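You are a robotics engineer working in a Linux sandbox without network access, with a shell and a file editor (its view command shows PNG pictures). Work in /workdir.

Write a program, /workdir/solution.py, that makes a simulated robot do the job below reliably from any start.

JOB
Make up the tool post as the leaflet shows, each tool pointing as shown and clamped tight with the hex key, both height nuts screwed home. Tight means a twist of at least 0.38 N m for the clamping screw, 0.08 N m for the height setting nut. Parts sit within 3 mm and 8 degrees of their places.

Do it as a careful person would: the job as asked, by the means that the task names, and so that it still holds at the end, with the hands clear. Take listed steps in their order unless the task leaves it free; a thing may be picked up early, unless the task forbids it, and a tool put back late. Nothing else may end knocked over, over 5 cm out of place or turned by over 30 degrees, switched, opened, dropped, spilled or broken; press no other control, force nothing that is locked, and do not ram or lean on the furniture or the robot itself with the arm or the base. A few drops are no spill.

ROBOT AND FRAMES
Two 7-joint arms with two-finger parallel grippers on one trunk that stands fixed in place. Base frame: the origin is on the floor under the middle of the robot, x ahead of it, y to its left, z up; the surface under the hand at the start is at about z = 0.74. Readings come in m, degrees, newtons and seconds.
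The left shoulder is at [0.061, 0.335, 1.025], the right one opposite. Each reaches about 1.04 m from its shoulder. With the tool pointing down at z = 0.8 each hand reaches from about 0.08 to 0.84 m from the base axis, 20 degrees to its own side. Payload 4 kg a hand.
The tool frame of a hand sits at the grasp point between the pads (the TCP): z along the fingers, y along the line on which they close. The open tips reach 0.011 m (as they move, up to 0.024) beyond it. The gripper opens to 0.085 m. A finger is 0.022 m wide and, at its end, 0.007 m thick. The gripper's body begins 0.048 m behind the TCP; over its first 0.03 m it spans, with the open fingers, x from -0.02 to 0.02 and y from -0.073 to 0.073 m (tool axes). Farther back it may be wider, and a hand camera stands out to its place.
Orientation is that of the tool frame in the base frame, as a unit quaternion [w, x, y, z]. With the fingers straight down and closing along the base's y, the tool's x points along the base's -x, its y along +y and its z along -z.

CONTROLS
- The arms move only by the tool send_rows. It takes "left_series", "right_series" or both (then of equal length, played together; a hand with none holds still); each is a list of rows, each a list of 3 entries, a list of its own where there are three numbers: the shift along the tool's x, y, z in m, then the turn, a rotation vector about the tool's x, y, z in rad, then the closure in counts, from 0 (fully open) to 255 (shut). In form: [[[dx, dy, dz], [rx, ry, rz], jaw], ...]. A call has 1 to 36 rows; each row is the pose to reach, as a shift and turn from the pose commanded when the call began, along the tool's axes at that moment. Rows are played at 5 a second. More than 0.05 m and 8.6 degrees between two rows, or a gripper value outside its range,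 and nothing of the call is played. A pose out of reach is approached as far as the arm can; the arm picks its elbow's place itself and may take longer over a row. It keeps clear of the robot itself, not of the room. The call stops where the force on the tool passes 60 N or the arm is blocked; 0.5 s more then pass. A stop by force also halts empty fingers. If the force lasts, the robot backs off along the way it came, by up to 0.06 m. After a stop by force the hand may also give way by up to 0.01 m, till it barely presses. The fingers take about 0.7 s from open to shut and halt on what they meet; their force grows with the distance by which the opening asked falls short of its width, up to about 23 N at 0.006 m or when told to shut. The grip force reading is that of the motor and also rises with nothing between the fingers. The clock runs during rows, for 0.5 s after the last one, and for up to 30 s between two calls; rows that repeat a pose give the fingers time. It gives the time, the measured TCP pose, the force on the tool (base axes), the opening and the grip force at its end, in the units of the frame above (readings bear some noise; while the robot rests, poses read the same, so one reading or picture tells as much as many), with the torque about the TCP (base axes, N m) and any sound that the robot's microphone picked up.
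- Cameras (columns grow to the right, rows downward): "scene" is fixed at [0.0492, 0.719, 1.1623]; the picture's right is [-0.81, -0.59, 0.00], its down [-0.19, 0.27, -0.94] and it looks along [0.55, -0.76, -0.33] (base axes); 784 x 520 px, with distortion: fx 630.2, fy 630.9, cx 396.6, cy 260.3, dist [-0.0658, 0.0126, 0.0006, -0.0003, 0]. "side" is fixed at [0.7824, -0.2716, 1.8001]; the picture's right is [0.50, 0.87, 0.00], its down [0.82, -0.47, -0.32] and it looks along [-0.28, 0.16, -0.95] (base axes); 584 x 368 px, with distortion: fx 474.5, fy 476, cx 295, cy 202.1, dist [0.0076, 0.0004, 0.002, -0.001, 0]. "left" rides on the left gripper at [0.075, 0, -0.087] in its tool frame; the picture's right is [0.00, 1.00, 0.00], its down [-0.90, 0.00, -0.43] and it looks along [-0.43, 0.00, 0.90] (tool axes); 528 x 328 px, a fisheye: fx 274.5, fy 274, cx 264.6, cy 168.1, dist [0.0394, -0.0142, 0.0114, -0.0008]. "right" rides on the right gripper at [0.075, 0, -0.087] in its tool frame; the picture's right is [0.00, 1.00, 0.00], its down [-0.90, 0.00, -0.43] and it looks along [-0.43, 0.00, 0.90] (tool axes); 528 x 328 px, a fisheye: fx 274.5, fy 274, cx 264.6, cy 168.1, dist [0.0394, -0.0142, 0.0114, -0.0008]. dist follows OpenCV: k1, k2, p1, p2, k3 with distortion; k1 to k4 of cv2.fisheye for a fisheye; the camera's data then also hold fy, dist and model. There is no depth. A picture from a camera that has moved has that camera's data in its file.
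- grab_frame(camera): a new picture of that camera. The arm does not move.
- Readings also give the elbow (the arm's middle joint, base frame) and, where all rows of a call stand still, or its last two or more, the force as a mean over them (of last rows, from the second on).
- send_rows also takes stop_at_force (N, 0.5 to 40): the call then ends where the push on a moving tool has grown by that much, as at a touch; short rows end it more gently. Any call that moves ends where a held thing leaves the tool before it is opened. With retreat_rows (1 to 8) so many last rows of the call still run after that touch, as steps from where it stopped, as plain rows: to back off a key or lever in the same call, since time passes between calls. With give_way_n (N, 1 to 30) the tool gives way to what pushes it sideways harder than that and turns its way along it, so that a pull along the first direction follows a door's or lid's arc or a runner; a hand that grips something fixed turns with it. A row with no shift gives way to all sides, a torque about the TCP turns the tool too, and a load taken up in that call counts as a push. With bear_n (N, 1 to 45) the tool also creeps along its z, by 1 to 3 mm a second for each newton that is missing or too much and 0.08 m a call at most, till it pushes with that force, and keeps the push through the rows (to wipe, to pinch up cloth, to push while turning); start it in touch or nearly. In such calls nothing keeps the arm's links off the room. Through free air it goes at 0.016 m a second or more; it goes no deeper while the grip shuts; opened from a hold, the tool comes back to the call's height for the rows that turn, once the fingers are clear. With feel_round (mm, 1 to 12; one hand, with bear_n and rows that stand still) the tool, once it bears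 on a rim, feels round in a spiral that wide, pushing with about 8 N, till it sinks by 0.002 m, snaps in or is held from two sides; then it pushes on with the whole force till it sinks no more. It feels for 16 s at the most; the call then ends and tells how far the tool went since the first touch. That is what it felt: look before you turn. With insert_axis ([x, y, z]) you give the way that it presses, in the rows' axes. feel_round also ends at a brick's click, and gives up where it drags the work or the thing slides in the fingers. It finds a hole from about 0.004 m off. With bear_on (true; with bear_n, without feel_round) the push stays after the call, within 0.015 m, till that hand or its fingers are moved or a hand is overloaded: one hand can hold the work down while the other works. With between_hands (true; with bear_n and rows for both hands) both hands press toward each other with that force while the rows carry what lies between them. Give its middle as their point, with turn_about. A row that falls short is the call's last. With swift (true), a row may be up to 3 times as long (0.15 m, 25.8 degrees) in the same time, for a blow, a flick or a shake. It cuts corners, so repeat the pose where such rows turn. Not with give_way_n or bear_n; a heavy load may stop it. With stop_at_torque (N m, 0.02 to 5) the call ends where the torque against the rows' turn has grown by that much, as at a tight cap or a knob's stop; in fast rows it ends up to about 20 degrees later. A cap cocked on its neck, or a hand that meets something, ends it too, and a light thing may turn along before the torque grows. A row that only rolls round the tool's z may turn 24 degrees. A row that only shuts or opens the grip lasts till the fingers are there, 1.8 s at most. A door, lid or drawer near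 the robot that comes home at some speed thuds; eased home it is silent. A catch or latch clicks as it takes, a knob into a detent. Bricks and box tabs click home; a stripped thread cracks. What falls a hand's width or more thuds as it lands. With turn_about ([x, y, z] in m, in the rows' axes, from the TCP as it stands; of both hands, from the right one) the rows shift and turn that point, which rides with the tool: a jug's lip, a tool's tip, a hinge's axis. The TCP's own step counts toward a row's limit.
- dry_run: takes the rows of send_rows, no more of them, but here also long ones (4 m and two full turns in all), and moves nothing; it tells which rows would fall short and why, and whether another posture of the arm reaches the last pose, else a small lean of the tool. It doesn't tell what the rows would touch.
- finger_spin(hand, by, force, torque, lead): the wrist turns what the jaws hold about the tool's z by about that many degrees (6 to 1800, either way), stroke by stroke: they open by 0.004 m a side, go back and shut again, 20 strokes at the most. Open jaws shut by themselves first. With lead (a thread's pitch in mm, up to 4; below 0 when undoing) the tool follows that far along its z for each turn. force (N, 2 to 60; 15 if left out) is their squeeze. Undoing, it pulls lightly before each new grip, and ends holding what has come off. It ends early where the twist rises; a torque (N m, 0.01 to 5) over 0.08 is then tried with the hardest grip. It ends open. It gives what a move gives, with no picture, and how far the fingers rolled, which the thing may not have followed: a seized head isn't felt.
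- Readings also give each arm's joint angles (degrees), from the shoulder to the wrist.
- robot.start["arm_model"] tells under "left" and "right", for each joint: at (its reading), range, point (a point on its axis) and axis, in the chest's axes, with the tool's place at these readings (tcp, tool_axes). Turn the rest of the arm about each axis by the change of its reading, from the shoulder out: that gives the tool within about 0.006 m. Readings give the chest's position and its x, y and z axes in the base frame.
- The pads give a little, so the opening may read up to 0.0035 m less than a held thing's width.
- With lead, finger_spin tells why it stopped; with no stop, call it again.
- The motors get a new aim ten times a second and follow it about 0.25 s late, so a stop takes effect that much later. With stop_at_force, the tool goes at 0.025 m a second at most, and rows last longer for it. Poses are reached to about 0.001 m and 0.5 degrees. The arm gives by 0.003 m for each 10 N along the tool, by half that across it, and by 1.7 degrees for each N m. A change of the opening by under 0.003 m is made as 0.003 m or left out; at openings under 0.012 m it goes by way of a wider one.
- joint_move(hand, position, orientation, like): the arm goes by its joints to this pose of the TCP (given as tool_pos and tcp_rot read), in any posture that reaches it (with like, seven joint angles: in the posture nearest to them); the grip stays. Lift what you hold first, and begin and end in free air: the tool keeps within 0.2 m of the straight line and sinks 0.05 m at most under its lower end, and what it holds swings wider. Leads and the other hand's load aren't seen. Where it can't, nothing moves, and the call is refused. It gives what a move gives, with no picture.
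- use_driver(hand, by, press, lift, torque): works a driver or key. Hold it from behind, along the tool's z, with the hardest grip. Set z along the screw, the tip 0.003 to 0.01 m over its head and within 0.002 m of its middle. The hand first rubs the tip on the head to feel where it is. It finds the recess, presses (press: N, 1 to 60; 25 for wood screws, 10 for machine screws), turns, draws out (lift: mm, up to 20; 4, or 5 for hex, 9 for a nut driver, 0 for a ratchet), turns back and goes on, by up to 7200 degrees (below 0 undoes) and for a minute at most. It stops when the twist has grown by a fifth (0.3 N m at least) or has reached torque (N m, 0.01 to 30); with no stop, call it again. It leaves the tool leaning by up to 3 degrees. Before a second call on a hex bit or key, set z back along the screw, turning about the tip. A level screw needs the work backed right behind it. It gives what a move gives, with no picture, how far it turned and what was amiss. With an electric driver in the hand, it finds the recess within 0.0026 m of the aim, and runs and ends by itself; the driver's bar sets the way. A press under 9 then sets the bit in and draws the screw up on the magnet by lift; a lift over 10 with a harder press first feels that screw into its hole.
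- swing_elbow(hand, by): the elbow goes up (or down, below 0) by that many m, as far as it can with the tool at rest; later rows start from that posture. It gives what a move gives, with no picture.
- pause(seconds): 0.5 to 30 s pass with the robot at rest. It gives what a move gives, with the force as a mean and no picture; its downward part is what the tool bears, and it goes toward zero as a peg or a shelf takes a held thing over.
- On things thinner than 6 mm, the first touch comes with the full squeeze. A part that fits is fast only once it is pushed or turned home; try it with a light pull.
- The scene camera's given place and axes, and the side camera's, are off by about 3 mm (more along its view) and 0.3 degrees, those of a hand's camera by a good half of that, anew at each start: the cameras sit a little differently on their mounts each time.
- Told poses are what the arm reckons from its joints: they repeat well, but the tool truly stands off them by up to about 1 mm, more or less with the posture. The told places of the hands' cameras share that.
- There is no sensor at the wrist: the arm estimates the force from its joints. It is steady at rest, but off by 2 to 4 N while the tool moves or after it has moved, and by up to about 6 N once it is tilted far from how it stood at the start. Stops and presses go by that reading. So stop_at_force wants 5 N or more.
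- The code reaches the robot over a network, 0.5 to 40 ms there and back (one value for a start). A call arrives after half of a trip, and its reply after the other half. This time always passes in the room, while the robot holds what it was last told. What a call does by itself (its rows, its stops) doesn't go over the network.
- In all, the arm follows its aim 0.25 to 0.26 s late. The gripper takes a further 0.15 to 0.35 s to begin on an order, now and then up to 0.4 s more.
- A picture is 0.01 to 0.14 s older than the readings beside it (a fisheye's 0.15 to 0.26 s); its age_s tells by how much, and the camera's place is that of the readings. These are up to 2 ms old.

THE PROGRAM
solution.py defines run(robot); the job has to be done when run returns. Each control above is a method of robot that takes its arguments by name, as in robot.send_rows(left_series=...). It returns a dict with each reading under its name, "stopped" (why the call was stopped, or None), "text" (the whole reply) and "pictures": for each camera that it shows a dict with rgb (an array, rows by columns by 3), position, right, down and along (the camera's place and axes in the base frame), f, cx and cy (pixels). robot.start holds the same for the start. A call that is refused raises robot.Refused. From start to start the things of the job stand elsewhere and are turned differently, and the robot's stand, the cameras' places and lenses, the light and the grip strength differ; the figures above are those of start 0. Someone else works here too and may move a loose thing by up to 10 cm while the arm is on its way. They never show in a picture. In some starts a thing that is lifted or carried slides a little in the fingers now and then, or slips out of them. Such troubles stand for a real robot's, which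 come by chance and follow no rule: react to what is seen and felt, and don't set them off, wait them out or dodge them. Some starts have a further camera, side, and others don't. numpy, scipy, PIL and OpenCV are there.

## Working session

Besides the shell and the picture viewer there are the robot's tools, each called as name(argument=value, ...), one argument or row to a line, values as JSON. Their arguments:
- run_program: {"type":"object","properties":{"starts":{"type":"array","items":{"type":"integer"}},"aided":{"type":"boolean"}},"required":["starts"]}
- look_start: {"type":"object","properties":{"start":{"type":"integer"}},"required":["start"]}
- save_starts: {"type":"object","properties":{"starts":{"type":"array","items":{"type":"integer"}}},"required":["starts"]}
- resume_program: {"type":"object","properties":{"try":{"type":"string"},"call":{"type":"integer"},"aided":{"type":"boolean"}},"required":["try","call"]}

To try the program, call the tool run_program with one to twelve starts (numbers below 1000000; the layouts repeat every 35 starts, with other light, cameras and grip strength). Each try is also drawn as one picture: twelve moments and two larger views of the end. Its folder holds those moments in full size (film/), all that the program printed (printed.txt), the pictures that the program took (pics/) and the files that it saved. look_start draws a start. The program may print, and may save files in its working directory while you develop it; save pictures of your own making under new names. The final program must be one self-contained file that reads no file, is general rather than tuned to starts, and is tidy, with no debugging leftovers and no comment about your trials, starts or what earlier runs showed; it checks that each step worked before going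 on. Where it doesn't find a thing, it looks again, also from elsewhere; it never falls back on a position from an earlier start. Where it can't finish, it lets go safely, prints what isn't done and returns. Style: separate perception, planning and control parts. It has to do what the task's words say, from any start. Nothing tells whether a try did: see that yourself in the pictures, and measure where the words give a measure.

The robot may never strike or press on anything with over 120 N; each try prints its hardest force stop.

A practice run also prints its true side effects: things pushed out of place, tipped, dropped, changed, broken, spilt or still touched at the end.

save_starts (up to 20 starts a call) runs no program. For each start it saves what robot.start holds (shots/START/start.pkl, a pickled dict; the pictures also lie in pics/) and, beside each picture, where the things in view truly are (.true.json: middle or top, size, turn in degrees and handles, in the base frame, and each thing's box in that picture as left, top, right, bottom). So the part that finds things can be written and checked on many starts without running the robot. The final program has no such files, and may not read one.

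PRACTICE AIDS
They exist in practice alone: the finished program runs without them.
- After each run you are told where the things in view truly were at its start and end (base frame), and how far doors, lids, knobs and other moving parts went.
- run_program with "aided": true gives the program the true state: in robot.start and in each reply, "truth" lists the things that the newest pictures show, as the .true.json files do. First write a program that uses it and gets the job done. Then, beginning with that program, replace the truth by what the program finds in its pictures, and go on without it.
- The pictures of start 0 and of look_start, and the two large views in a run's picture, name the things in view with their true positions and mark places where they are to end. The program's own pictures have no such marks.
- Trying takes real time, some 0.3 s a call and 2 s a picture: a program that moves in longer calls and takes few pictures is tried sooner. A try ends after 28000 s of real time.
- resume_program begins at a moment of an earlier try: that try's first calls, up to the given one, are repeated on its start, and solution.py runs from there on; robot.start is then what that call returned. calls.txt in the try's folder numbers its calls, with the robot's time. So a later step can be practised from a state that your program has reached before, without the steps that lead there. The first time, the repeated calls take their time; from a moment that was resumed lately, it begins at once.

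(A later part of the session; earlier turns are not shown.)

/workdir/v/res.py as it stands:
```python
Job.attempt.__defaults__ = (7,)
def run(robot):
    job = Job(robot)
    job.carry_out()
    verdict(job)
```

```bash
cd /workdir && cp -r src v/src_049 && wc -l src/* && cat build.sh f.sh r.sh && nproc
```

```text
   100 src/00_head.py
   143 src/10_solids.py
   105 src/12_shapes.py
   249 src/20_view.py
    23 src/25_coarse.py
   175 src/27_relief.py
   356 src/30_parts.py
   111 src/35_world.py
    72 src/40_reach.py
   112 src/42_terrain.py
    75 src/44_grasps.py
   206 src/46_plan.py
   166 src/60_arm.py
   200 src/70_crew.py
   186 src/72_handling.py
   347 src/80_fitting.py
   171 src/84_key.py
    97 src/86_shove.py
    72 src/90_job.py
    80 src/base0.py
    50 src/cam.py
  3096 total
#!/bin/bash
# usage: build.sh dev [exp files]  -> development solution.py ; build.sh -> final
cd /workdir
if [ -n "$1" ]; then shift; cat src/[0-9]*.py devhooks.py "$@" > solution.py
else cat src/[0-9]*.py | grep -v -E '^\s*note\(|# dev$' > solution.py; fi
python3 -m py_compile solution.py && wc -l solution.py
#!/bin/bash
# usage: f.sh [tries] -> dev build of the whole job
cd /workdir; printf 'Job.attempt.__defaults__ = (%s,)\ndef run(robot):\n    job = Job(robot)\n    job.carry_out()\n    verdict(job)\n' "${1:-4}" > v/res.py; ./build.sh dev v/res.py
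#!/bin/bash
# usage: r.sh run/cNNNN ['last step'] [tries]
cd /workdir; printf 'Job.attempt.__defaults__ = (%s,)\ndef run(robot):\n    resume(robot, "%s", %s)\n' "${3:-2}" "$1" "$([ -n "$2" ] && echo "'$2'" || echo None)" > v/res.py; ./build.sh dev v/res.py
2
```

```bash
cd /workdir && cat src/90_job.py src/72_handling.py
```

```text
class Job(Mover):
    """The leaflet's steps in their order, each tried again when it goes wrong."""

    def steps(self):
        fit = {PLUNGERS: self.fit_plunger, SPINDLES: self.fit_spindle, HOLDERS: self.fit_holder, TOOLS: self.fit_tool,
               SCREWS: self.fit_screw, NUTS: self.fit_nut}
        fitting = [(f'fit {seat.name}', functools.partial(fit[seat.kind], seat)) for seat in SEATS]
        return [('find the things', self.survey), ('draw the block within reach', self.draw_in), *fitting[:-2],
                *[(f'tighten {seat.name}', functools.partial(self.tighten, seat)) for seat in SCREW_SEATS],
                ('put the key back', self.return_key), *fitting[-2:],
                *[(f'check {seat.name}', functools.partial(self.fit_spindle, seat)) for seat in SPINDLE_SEATS],
                ('put the block back', self.push_back)]

    def attempt(self, name, action, tries=10):
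        """Tells whether the action got done."""
        trouble = None
        for failures in range(tries):
            note('STEP', name, failures, job=self)
            try:
                if trouble:
                    self.recover(trouble, failures)
                action()
                return True
            except Trouble as error:
                print(f'{name}: {error}')
                trouble = error
        return False

    def recover(self, trouble, failures):
        if isinstance(trouble, Missing):
            self.presume_seated(trouble.part)
            self.look_for(trouble.part, failures > 1)
        elif failures % 2 == 0 and self.world.home is not None:
            self.empty_hands()
            if failures % 4 == 0:
                self.search_all()

    def empty_hands(self):
        """Put down what is held; where that fails, it may not sit in the fingers as it is thought to."""
        try:
            for arm in self.arms:
                if arm.held and arm.held.kind is KEYS:
                    self.return_key()
                elif arm.held:
                    self.lay_aside(arm.held)
        except Trouble:
            for arm in self.arms:
                if arm.held:
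                    self.set_down(arm)
            raise

    def let_be(self):
        """Put down whatever is held, see that the block is in its place, and take both hands away."""
        if any(arm.held for arm in self.arms):
            self.attempt('put down what is held', self.empty_hands, 2)
        if self.world.home is not None and not any(arm.held for arm in self.arms):
            self.attempt('leave the block in its place', self.push_back, 1)
        for arm in self.arms:
            self.attempt(f'take the {arm.side} hand away', functools.partial(self.park, arm), 2)

    def carry_out(self, first=0):
        steps = self.steps()[first:]
        while steps and self.attempt(*steps[0]):
            steps.pop(0)
        self.let_be()
        print('Not done: ' + ', '.join(name for name, _ in steps) if steps else 'The tool post is made up.')


def run(robot):
    Job(robot).carry_out()


class Porter(Scout):
    """Fetching parts: picking, putting down, and handing over."""

    def gauge(self, arm, *views):
        """Measure how the part sits in the fingers, and notice if it has slid.

        A hand's own camera sees a long part edge on, and cannot tell that; the other hand's can.
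        """
        part, views = arm.held, views or [arm.look()]
        across = views[0].arm is not arm
        others = self.world.bodies([part]) + [Body(hand_shape(round(arm.width / MM)), arm.T)] * across
        held = (part, arm.T, arm.grasp, arm.first_grip, views, others)
        best = gauge_grip(*held, (1.2, 0.7, 1.0), 1.5) if across else gauge_grip(*held)
        if best.match < 0.65 and (across or part.kind not in (TOOLS, KEYS)):
            slid = gauge_slide(*held)
            note('slid?', best.match, slid.match)
            if slid.match > best.match + 0.12:
                best, arm.first_grip = slid, inverse(arm.T) @ slid.T
        change = inverse(arm.T) @ best.T @ inverse(arm.grip)    # dev
        note('gauge', (apply(change, apply(arm.grip, part.shape.middle)) - apply(arm.grip, part.shape.middle)) / MM, np.degrees(rotvec(change[:3, :3])), best.match, view=views[0], bodies=[best, *others[-1:]])
        part.T, part.match, arm.grip = best.T, best.match, inverse(arm.T) @ best.T

    def pick(self, arm, part, grasp):
        """Take a last look from just above, and take the part; in a shallow grasp the fingers go on until they touch."""
        terrain, planned = self.terrain([part]), part.T
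        goal = planned @ grasp.T
        slack = min((0.016, 0.011, SLACK), key=lambda s: terrain.crowding(goal, grasp.width, grasp.width + s, graze=9 - s))
        up, deeper = -downhill(goal), 0.002 * grasp.shallow
        part.failures[grasp] += 1
        self.go(arm, shifted(goal, 0.035 * up), grasp.width + slack)
        view, others = arm.look(), self.world.bodies([part])
        views, part.views = [view, *part.views], []
        refine(part, views, others, BENCH)
        refit(part, [view], (0.6, 0.6, 0.1), (0.1, 0.1, 1), others, (4, 2.5, 1.5), slack=0.05)
        part.T = min(labellings(part.kind, part.T), key=lambda T: np.abs(T - planned).sum())
        note('hover', (part.T @ grasp.T - goal)[:3, 3] / MM, part.match, view=view, bodies=[part])
        if part.match < 0.85 * part.kind.seen:
            raise Missing(part)
        left = arm.push(shifted(part.T @ grasp.T, -deeper * up), 7 if deeper else 12, step=0.02)
        if left > 0.0025 + deeper or not arm.take(part, grasp):
            note('missed', (arm.T - part.T @ grasp.T)[:3, 3] / MM, arm.width / MM, arm.force)
            arm.set_jaw(jaw_for(grasp.width + slack))
            arm.move(0.04 * up)
            raise Trouble(f'the fingers did not get hold of the {part.kind.name}')
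        note('took', arm.width / MM, grasp.width / MM, arm.reading('grasp_force'), left / MM - deeper / MM)
        out = terrain.way_out(apply(part.T, part.shape.skin), arm.T[:3, 3]) * (part.kind in (TOOLS, KEYS))
        if out.any():
            arm.move(0.002 * Z + out, step=0.005, stop_at_force=15)
        arm.play([shifted(arm.T, z * MM * Z) for z in (2, 5, 9, 13, 17, 22, 28, 38, 50, 50, 50)])
        self.gauge(arm)
        part.failures[grasp] -= 1

    def put_down(self, arm, T):
        self.go(arm, arm.carrying(shifted(T, 0.025 * Z)))
        self.gauge(arm)
        arm.glide(arm.carrying(shifted(T, 0.006 * Z)), step=0.01)
        arm.push(arm.carrying(shifted(T, -0.5 * MM * Z)), 6, step=0.002)
        arm.held.T = T
        arm.release()
        arm.play([shifted(arm.T, z * MM * Z) for z in (4, 10, 20, 40)])

    def set_down(self, arm):
        """Lower what is held on a free spot by touch alone and let go; it then has to be looked for."""
        part = arm.held
        spots = self.free_spots(part)
        if not spots:
            raise Trouble(f'there is no room to put the {part.kind.name} down')
        above = 0.03 + part.middle[2] - apply(arm.T, load_of(arm))[:, 2].min()
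        poses = [shifted(turned(arm.T, rot(Z, yaw), part.middle), spot + above * Z - part.middle)
                 for spot in spots for yaw in range(0, 360, 30)]
        terrain = self.terrain()
        self.go(arm, min(poses, key=lambda T: arm.reach.strain(T) + min(terrain.crowding(shifted(T, -0.028 * Z), arm.width), 9)))
        arm.push(shifted(arm.T, -0.045 * Z), 6)
        arm.release(0.014)
        arm.play([shifted(arm.T, z * MM * Z) for z in (4, 10, 20, 40)])
        raise Missing(part)

    def hand_over(self, taker, grasp, T):
        giver = self.other(taker)
        part = giver.held
        self.go(giver, giver.carrying(T))
        goal = part.T @ grasp.T
        aside = unit(np.cross(np.cross(goal[:3, 2], giver.T[:3, 2]), goal[:3, 2]))
        taker.travel(shifted(goal @ pose(-0.07 * Z), 0.05 * aside), self.terrain(), grasp.width + 0.03)
        views = [taker.look()]
        taker.glide(goal @ pose(-0.055 * Z), step=0.02, rest=2)
        self.gauge(giver, *views, taker.look())
        taker.set_jaw(jaw_for(grasp.width + 0.014))
        taker.glide(part.T @ grasp.T @ pose(-0.045 * Z), step=0.02)
        if part.match < part.kind.seen or taker.push(part.T @ grasp.T, 12, step=0.02) > 0.002 or not taker.take(part, grasp):
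            taker.set_jaw(jaw_for(grasp.width + 0.014))
            taker.glide(taker.T @ pose(-0.07 * Z), step=0.02)
            raise Trouble(f'the {part.kind.name} could not be handed over')
        note('took', taker.width / MM, grasp.width / MM, taker.force, giver.force)
        giver.release(0.014)
        giver.glide(giver.T @ pose(-0.07 * Z), step=0.02)
        self.gauge(taker)

    def free_spots(self, part, keep_clear=()):
        world = self.world
        terrain = Terrain([*world.obstacles([part]), *keep_clear], BENCH, world.front)
        middle = world.home[:3, 3]
        return terrain.free_spots([world.front, middle[1] - 0.48], middle + [0.1, 0.48, 0], FOOTPRINTS[part.kind], 10)

    def rests_for(self, part, keep_clear=()):
        """Where a part may be put down for a while: the key on its rest, either way up, the others on free spots."""
        if part.kind is KEYS:
            return [self.world.key_home @ turned(np.eye(4), rot(Z, turn), 0.016 * X) for turn in (0, 180)]
        return [shifted(resting(part.shape, rot(Z, yaw) @ rotation, 0), spot)
                for spot in self.free_spots(part, keep_clear) for rotation in RESTS[part.kind] for yaw in range(0, 360, 30)]

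    def spare(self, kind, point):
        """The part of a kind that is in a hand, or else the loose one nearest to a point."""
        for search in (lambda: None, self.search_all, self.search_block):
            search()
            parts = [part for part in self.world.parts if part.kind is kind and not part.seat]
            if parts:
                return min(parts, key=lambda part: np.linalg.norm(part.middle - point) + (part in self.loose()))
        raise Trouble(f'no {kind.name} is to be seen')

    def bring(self, part, goal):
        """Get a part into a grasp that can take it to its goal; gives that last step.

        A part with no such way is dropped into another lie in the open, or else pushed there.
        """
        for _ in range(10):
            planner = Planner(self.arms, self.terrain([part]), part, goal, self.rests_for(part))
            cost, steps = planner.solve()
            note('plan', part.kind.name, cost, steps=steps)
            step = steps[0] if steps else planner.any_pick()
            if steps and step.action == 'place':
                return step
            if steps and step.action == 'pass':
                self.hand_over(step.arm, step.grasp, step.T)
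            elif steps and step.action == 'put':
                self.put_down(step.arm, step.T)
            elif part not in self.loose():
                self.set_down(next(arm for arm in self.arms if arm.held is part))
            elif not part.views:
                self.inspect(step.arm if step else self.arm_near(part.middle), part)
            elif step and sum(part.failures.values()) < 2:
                part.T = step.T
                self.pick(step.arm, part, step.grasp)
            else:
                self.push_free(part)
        raise Trouble(f'the {part.kind.name} did not get into the right grasp')

    def push_free(self, part):
        """Push a part that the fingers cannot get at into the open; it then has to be looked for again."""
        part.failures.clear()
        push = plan_push(self.arms, part, self.terrain([part]), self.terrain())
        if push and not socketed(part.T, self.world.fixtures):
            arm, start, shift, drag = push
            self.go(arm, shifted(start, 0.035 * Z), 0.0)
            arrived = arm.push(start, 8, step=0.01) < 0.004
            if arrived and drag:
                arm.play([shifted(arm.T, t * shift) for t in np.linspace(-0.4, 1, 20).clip(0)], bear_n=4)
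            elif arrived:
                arm.push(shifted(arm.T, shift), 10)
                arm.move(-0.003 * unit(shift))
            note('pushed', drag, shift / MM, (arm.T - start)[:3, 3] / MM)
            arm.move(0.04 * Z)
        raise Missing(part)

    def lay_aside(self, part, keep_clear=()):
        step = self.bring(part, Goal(self.rests_for(part, keep_clear), resting_leads(part.kind)))
        self.put_down(step.arm, step.T)

    def upright(self, arm, tips, width, yaws=range(0, 360, 15), but=()):
        """The easiest pose that has the fingers straight down with their tips at a point."""
        poses = [pose(tips + tip_reach(width / MM) * MM * Z, rot(Z, yaw) @ DOWN) for yaw in yaws]
        terrain = self.terrain(but)
        costs = arm.reach.strain(poses) + abs(arm.reach.posture(poses)[2] - arm.roll) / 400
        return poses[np.argmin(costs + [min(terrain.crowding(T, width), 9) for T in poses])]

    def feel_height(self, arm, top, force=8):
        """Press the shut fingers on a spot; tells by how much it stands higher than it should."""
        goal = self.upright(arm, top + 0.014 * Z, 0)
        self.go(arm, goal, 0.0)
        arm.push(shifted(goal, -0.019 * Z), force, step=0.003)
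        error = arm.T[2, 3] - goal[2, 3] + 0.014
        note('height', error / MM, arm.force)
        arm.glide(goal, step=0.01)
        return error
```

```bash
cd /workdir && cat src/80_fitting.py
```

```text
# ======================================================================================================
# The job
# ======================================================================================================

class Seat:
    """The place of a part in the block's frame, as the leaflet shows it; a turn by `period` degrees leaves it the same."""

    def __init__(self, kind, side, position, yaw=0, period=360):
        self.kind, self.side = kind, side
        self.poses = [pose(np.array(position) * MM, rot(Z, yaw + more)) for more in range(0, 360, period)]
        self.T = self.poses[0]
        row = '' if kind is not SCREWS else 'far ' if position[0] > 0 else 'near '
        self.name = f'the {row}{"left" if side > 0 else "right"} {kind.name}'


# Of two screws, that one comes first whose turning drags the tool against the back of its slot.
SEATS = [*[Seat(PLUNGERS, side, (0, side * 41, 46), -90 * side) for side in BOTH],
         *[Seat(SPINDLES, side, (0, side * 21, 48), 30, 60) for side in BOTH],
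         *[Seat(HOLDERS, side, (0, side * 60, 30.3), 90 * side) for side in BOTH],
         *[Seat(TOOLS, side, (side * 8, side * 67.3, 39), 90 - 90 * side) for side in BOTH],
         *[Seat(SCREWS, side, (x, side * 68.5, 52), 0, 30) for side in BOTH for x in (-26 * side, 26 * side)],
         *[Seat(NUTS, side, (0, side * 56, 76.5), 0, 30) for side in BOTH]]
SPINDLE_SEATS, SCREW_SEATS = ([seat for seat in SEATS if seat.kind is kind] for kind in (SPINDLES, SCREWS))

HOLDER_TOP = 30.3 + HOLDER_HEIGHT
SCREW_SINK, NUT_SINK, THREAD = 0.0075, 0.0073, 1.25    # how far each runs down its thread; the pitch in millimetres


class Fitter(Porter):
    """Putting each kind of part in its seat."""

    def place(self, seat):
        return self.world.block.T @ seat.T

    def fetch(self, seat, via, leads=None, height=0.0):
        """Get hold of a part for a seat; gives the arm, and the pose in the block's frame that the part is to take."""
        part = self.spare(seat.kind, self.place(seat)[:3, 3] + seat.side * 0.2 * Y)
        block = self.world.block.T
        places = [shifted(block @ T, height * Z) for T in seat.poses]
        step = self.bring(part, Goal(places, leads or fitting_leads(seat.kind), block[:3, :3] @ via))
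        return step.arm, shifted(inverse(block) @ step.T, -height * Z)

    def line_up(self, arm, T):
        """Bring the held part to a pose in the block's frame, and take a last look at both."""
        self.go(arm, arm.carrying(self.world.block.T @ T))
        view = arm.look()
        self.sight(view)
        self.gauge(arm, view)

    def insert(self, arm, T, out, mouth, depth, spiral, play=0.0015):
        """Slide the held part towards the pose T, against the direction `out` (both in the block's frame).

        It meets its hole at the distance `mouth` from there, and has to get to the distance `depth`.
        """
        self.line_up(arm, shifted(T, (mouth + 0.009) * out))
        place, out = self.world.block.T @ T, self.world.block.T[:3, :3] @ out
        start = arm.carrying(shifted(place, (mouth + 0.003) * out))
        arm.glide(start, step=0.005, rest=2)

        def short():
            return (arm.held.T - place)[:3, 3] @ out - depth

        arm.move(-short() * out, step=0.003, stop_at_force=7)
        note('insert', (inverse(self.world.block.T) @ arm.held.T)[:3, 3] / MM, short() / MM)
        for _ in range(2):
            if short() > play:
                arm.play([arm.T] * 10, bear_n=8, feel_round=spiral, insert_axis=(-out @ arm.T[:3, :3]).tolist())
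                note('felt', (inverse(self.world.block.T) @ arm.held.T)[:3, 3] / MM, short() / MM)
            if short() > play:
                arm.push(shifted(arm.T, -short() * out), 10)
        if short() > play:
            arm.move((mouth + 0.009 - depth - short()) * out, step=0.004)
            raise Trouble(f'the {arm.held.kind.name} did not go in')

    def let_go(self, arm, seat, T, slack=SLACK):
        part = arm.held
        arm.release(slack)
        part.seat, part.T = seat, self.world.block.T @ T
        return part

    def examine(self, arm, part, shift_mm, facing=None, shape=None, spot=None):
        """Look at a fitted part, or at that `shape` of it; gives the view, and its shift from the seat in the block's frame."""
        views = self.close_views(arm, part.middle if spot is None else apply(part.T, spot), 1, 0.16, facing)
        if not views:
            raise Trouble(f'the {part.kind.name} cannot be looked at')
        self.sight(views[0])
        body = Body(shape or part.shape, part.T)
        refit(body, views, shift_mm, 1, self.world.bodies([part]), (6, 4, 2.5, 1.5), slack=0.1)
        part.T, part.match = body.T, body.match
        error = (inverse(self.world.block.T) @ part.T - part.seat.T)[:3, 3]
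        note('examine', error / MM, part.match, view=views[0], bodies=[body, *self.world.bodies([part])])
        return views[0], error

    def fitted(self, seat):
        return next((part for part in self.world.parts if part.seat is seat), None)

    def presume_seated(self, part):
        """A part that has left the fingers at its seat may have dropped into it."""
        seat = next((seat for seat in SEATS if seat.kind is part.kind and not self.fitted(seat)), None)
        if seat and not part.seat and np.linalg.norm((part.T - self.place(seat))[:2, 3]) < 0.015:
            part.seat, part.T = seat, self.place(seat)

    def fit_plunger(self, seat):
        out = seat.side * Y
        if not self.fitted(seat):
            arm, T = self.fetch(seat, 0.017 * out)
            self.insert(arm, T, out, 0.02, 0.012, 3, play=0.002)
            arm.push(shifted(arm.T, -0.005 * self.world.block.T[:3, :3] @ out), 6, step=0.002)
            note('deeper', (inverse(self.world.block.T) @ arm.held.T)[:3, 3] / MM, arm.force)
            self.let_go(arm, seat, T)
            arm.move(self.world.block.T[:3, :3] @ out * 0.022)
        self.press_flush(self.fitted(seat))

    def press_flush(self, plunger):
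        """Push a plunger home with the side of the shut fingers, and see that it fills its hole."""
        block, side = self.world.block.T, plunger.seat.side
        out, face = side * block[:3, 1], apply(block, np.array([0, side * 50.9, 48]) * MM)
        arm = self.arm_near(face)
        goal = self.upright(arm, face + 0.032 * out, 0, [heading(out), heading(-out)])
        self.go(arm, goal, 0.0)
        proud = arm.push(shifted(goal, -0.023 * out), 8) - 0.002
        note('flush', proud / MM, arm.force)
        arm.glide(goal, step=0.01)
        plunger.T = self.place(plunger.seat)
        view, _ = self.examine(arm, plunger, 0.3, out)
        warmth = view.sample(view.tint, view.project(apply(plunger.T, PLUNGER_FACE))[None])[0, :, 1].mean()
        note('warmth', warmth)
        if warmth < 0.25:
            raise Missing(plunger)
        if proud > 0.0015:
            raise Trouble('the plunger stands proud')

    def fit_spindle(self, seat):
        arm = self.arm_near(self.place(seat)[:3, 3])
        if not self.fitted(seat):
            arm, T = self.fetch(seat, 0.035 * Z)
            self.insert(arm, T, Z, 0.0276, arm.grasp.lead[2, 3], 3, play=0.002)
            self.let_go(arm, seat, T)
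            arm.move(0.03 * Z)
        spindle = self.fitted(seat)
        view, _ = self.examine(arm, spindle, 1, Z)
        if spindle.match < 0.3:
            raise Missing(spindle)
        if self.fitted(SEATS[-1]) and FORCE: self.square_up(spindle)    # dev
        if abs(find_turn(view, self.place(seat))) > 3.5:
            self.square_up(spindle)

    def square_up(self, spindle):
        """Feel for the flats of a spindle's head, and turn them as the leaflet shows."""
        place = self.place(spindle.seat)
        arm = self.arm_near(place[:3, 3])
        square = self.upright(arm, apply(place, 0.037 * Z), 0.021, [heading(place[:3, 0]) + a for a in range(0, 360, 60)], [spindle])
        self.go(arm, shifted(square, 0.02 * Z), 0.021)
        arm.push(square, 10)
        for turn in (0, 16, -16, 30, 8, -8, 23, -23):
            arm.glide(turned(square, rot(Z, turn), square[:3, 3]))
            arm.set_jaw(SHUT)
            on_flats = 0.012 < arm.width < 0.0146
            note('square', turn, arm.width / MM)
            if on_flats:
                arm.glide(square, turn=4, rest=2)
            arm.set_jaw(jaw_for(0.021))
            if on_flats:
                break
        arm.move(0.02 * Z)
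        if not on_flats:
            raise Trouble('the spindle could not be turned square')

    def fit_holder(self, seat):
        if not self.fitted(seat):
            arm, T = self.fetch(seat, 0.047 * Z)
            self.insert(arm, T, Z, 0.0457, 0.006, 3, play=0.003)
            self.let_go(arm, seat, T, 0.01)
            arm.move(0.02 * Z)
        stud = apply(self.place(seat), np.array([STUD_X, 0, 55]) * MM)
        height = self.feel_height(self.arm_near(stud), stud, 12)
        if height < -0.003:
            raise Missing(self.fitted(seat))
        if height > 0.002:
            raise Trouble('the holder has not slid home')

    def fit_tool(self, seat):
        if not self.fitted(seat):
            self.slot_tool(seat)
        tool = self.fitted(seat)
        arm = self.arm_near(self.place(seat)[:3, 3])
        beyond = -0.5 * MM
        for play in (0.0022, 0.0025, 0.0028):
            self.nudge_tool(arm, tool, beyond)
            view, error = self.examine(arm, tool, (2.5, 1.5, 0.3), Z, TOOL_ENDS, INSERT[0])
            note('insert shows', insert_shows(tool, [view], ()))
            if tool.match < 0.3 or insert_shows(tool, [view], ()) < 0:
                raise Missing(tool)
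            if np.linalg.norm(error) < play:
                return
            beyond += np.clip(-error[0] - 1.5 * MM, 0, 2 * MM)
        raise Trouble('the tool does not lie in its place')

    def bed_tool(self, arm, T):
        """Press the held tool on its holder's top, which lays it level in the fingers and tells how high it hangs."""
        along = arm.grasp.point[0] * X
        bed = pose(np.array([-30, np.sign(T[1, 3]) * 71, HOLDER_TOP]) * MM, T[:3, :3]) @ pose(-along)
        self.go(arm, self.world.block.T @ shifted(bed, 0.035 * Z) @ arm.grasp.T)
        view = arm.look()
        self.sight(view)
        self.gauge(arm, view)
        bed = self.world.block.T @ bed
        slid = apply(arm.grasp.T @ arm.grip, arm.grasp.point)[0] - along[0]
        arm.glide(shifted(bed @ arm.grasp.T, 0.012 * Z), step=0.008)
        left = arm.push(shifted(bed @ arm.grasp.T, -0.004 * Z), 8, step=0.003)
        note('bed', left / MM - 4, slid / MM, arm.force)
        rise = arm.T[2, 3] - (bed @ arm.grasp.T)[2, 3]
        arm.grip = arm.first_grip = inverse(arm.grasp.T) @ pose([slid, 0, -rise])
        arm.move(0.004 * Z, step=0.002)
        if not 0.002 < left < 0.009:
            arm.move(0.03 * Z)
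            self.lay_aside(arm.held)
            raise Trouble('the tool has slid in the fingers')
        return slid

    def slot_tool(self, seat):
        """Swing a tool sideways into its slot, held towards the end that faces the robot; that end goes in first."""
        end = -seat.side
        leads = {grasp: lead for grasp, lead in fitting_leads(TOOLS).items() if grasp.point[0] * end > 0}
        arm, T = self.fetch(seat, np.array([32, seat.side * 8, 63]) * MM, leads)
        slid = self.bed_tool(arm, T)
        lead = shifted(arm.grasp.lead, slid * X)
        pivot = (0.042 * end - 0.008 - lead[0, 3]) * X

        def aside(out, yaw, rise=0.0):
            swung = shifted(lead @ turned(np.eye(4), rot(Z, -end * yaw), pivot), np.array([0, out, rise]) * MM)
            return arm.carrying(self.world.block.T @ T @ swung)

        width, clear = arm.width, aside(21, 8, 32)
        arm.glide(clear, step=0.008, turn=3)
        for rise in (0, 0.9, -0.9):
            arm.glide(aside(19, 8, rise), step=0.008, rest=2)
            left = arm.push(aside(9, 8, rise), 9)
            if left < 0.002:
                left = arm.push(aside(-0.3, -0.7, rise), 9)
            note('slot', rise, left / MM, (inverse(self.world.block.T) @ arm.held.T)[:3, 3] / MM, arm.width / MM, arm.force)
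            if arm.distance(aside(-0.3, -0.7, rise)) < 0.002 and arm.width < width + 0.0006:
                self.let_go(arm, seat, T @ pose(lead[0, 3] * X))
                arm.move(0.035 * Z)
                return
            arm.glide(aside(19, 8, rise), step=0.005)
        arm.glide(clear, step=0.008)
        raise Trouble('the tool did not go into its slot')

    def nudge_tool(self, arm, tool, beyond):
        """Push a tool along its slot, away from the robot, to its place or a little beyond.

        Its square end is pushed with the shut fingers, steering it against the back of the slot; its point is caught in
        a gap between them.
        """
        block, seat = self.world.block.T, tool.seat
        end, y, gap, steer = (-45.8, 67.8, 0.0, -3) if seat.side > 0 else (-56.8, -67.5, 0.005, 0)
        behind, way = max(0.0, (seat.T - inverse(block) @ tool.T)[0, 3]), block[:3, :3] @ level(steer)
        edge = block @ pose(np.array([end, y, 44]) * MM + beyond * X, rot(Z, steer) @ rot(Y, -10) @ DOWN)
        edge = edge @ pose(np.array([11, 0, -tip_reach(0)]) * MM)
        goal, back = min([edge, edge @ pose(rotation=rot(Z, 180))], key=arm.reach.strain), -(behind + 0.011) * way
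        self.go(arm, shifted(goal, back + 0.02 * Z), gap)
        if arm.push(shifted(goal, back), 10, step=0.01) < 0.003:
            arm.push(goal, 10)
            tool.T = shifted(self.place(seat), (arm.T - goal)[:3, 3] @ block[:3, 0] * block[:3, 0])
        note('nudged', (arm.T - goal)[:3, 3] / MM, arm.force, arm.width / MM)
        arm.play([shifted(arm.T, -0.008 * way + z * Z) for z in (0, 0.01, 0.025)])

    def fit_screw(self, seat):
        height = None
        if not self.fitted(seat):
            arm, T = self.fetch(seat, 0.017 * Z, height=SCREW_SINK + MM)
            self.insert(arm, T, Z, 0.0157, SCREW_SINK - MM, 2.5, play=0.003)
            self.let_go(arm, seat, T)
            height = SCREW_SINK
        self.run_down(self.fitted(seat), height, 0.0045, lead=1.0)

    def fit_nut(self, seat):
        height = None
        if not self.fitted(seat):
            arm, T = self.fetch(seat, 0.013 * Z, height=NUT_SINK)
            self.start_nut(arm, T)
            self.let_go(arm, seat, T)
            height = NUT_SINK - MM
        self.run_down(self.fitted(seat), height, 0.007, lead=THREAD, torque=0.17)

    def start_nut(self, arm, T):
        """Set the held nut on its stud and turn it until the thread holds against a light pull."""
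        self.line_up(arm, shifted(T, 0.02 * Z))
        place = self.world.block.T @ T
        for _ in range(3):
            goal = arm.carrying(shifted(place, (NUT_SINK + 0.005) * Z))
            arm.glide(goal, step=0.005)
            arm.play([turned(goal, rot(Z, turn), place[:3, 3]) for turn in np.linspace(0, arm.roll + 150, 36)[1:]])
            arm.move(-0.007 * Z, step=0.002, stop_at_force=6)
            start = arm.T
            arm.play([shifted(turned(start, rot(Z, -8 * k), place[:3, 3]), 1.3 * MM * max(0.0, 1 - k / 18) * level(50 * k))
                      for k in range(1, 37)], bear_n=5)
            seated, before = arm.T, arm.force
            arm.move(0.004 * Z, step=0.001, stop_at_force=7)
            rise = arm.T[2, 3] - seated[2, 3]
            note('nut', (inverse(self.world.block.T) @ seated @ arm.grip)[:3, 3] / MM, rise / MM, before, arm.force)
            if rise < 0.003:
                return
            arm.move(0.012 * Z)
            self.gauge(arm)
        raise Trouble('the nut did not catch its thread')

    def stand_up(self, arm, width):
        """A loose screw leans in its hole; two grips a quarter turn apart set it upright."""
        arm.set_jaw(SHUT)
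        arm.set_jaw(jaw_for(width))
        arm.glide(turned(arm.T, rot(arm.T[:3, 2], -math.copysign(90, arm.roll)), arm.T[:3, 3]), rest=1)

    def run_down(self, part, height, depth, **options):
        """Spin a screw or a nut down with the finger tips, `depth` below its top, until it bears.

        `height` is how far it has to go, if that is known.
        """
        length = part.shape.corners[:, 2].max()
        for _ in range(4):
            top, stopped = apply(self.place(part.seat), length * Z), None
            arm = self.arm_near(top)
            if height is not None:
                loose = part.kind is SCREWS and height > 0.006
                width = GRASPS[part.kind][0].width + SLACK * (1 + loose)
                grip = self.upright(arm, top + (height - depth) * Z, width, but=[part])
                there = [a for a in self.arms if angle(a.T[:3, 2], -Z) < 5 and a.distance(grip) < 0.004]
                if there:
                    arm = there[0]
                else:
                    self.go(arm, shifted(grip, 0.02 * Z), width)
                    self.sight(arm.look())
                    top, before = apply(self.place(part.seat), length * Z), top
                    arm.push(shifted(grip, top - before), 8)
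                if loose:
                    self.stand_up(arm, width)
                stopped = next(filter(None, (arm.twirl(1500, **options) for _ in range(4))), None)
                arm.move(0.02 * Z)
            height = self.feel_height(arm, top)
            if height < -0.003:
                raise Missing(part)
            if stopped and (height < 0.0015 if 'nothing' not in stopped else height < 0.0008 and part.kind is SCREWS):
                return
        raise Trouble(f'the {part.kind.name} did not run down its thread')
```

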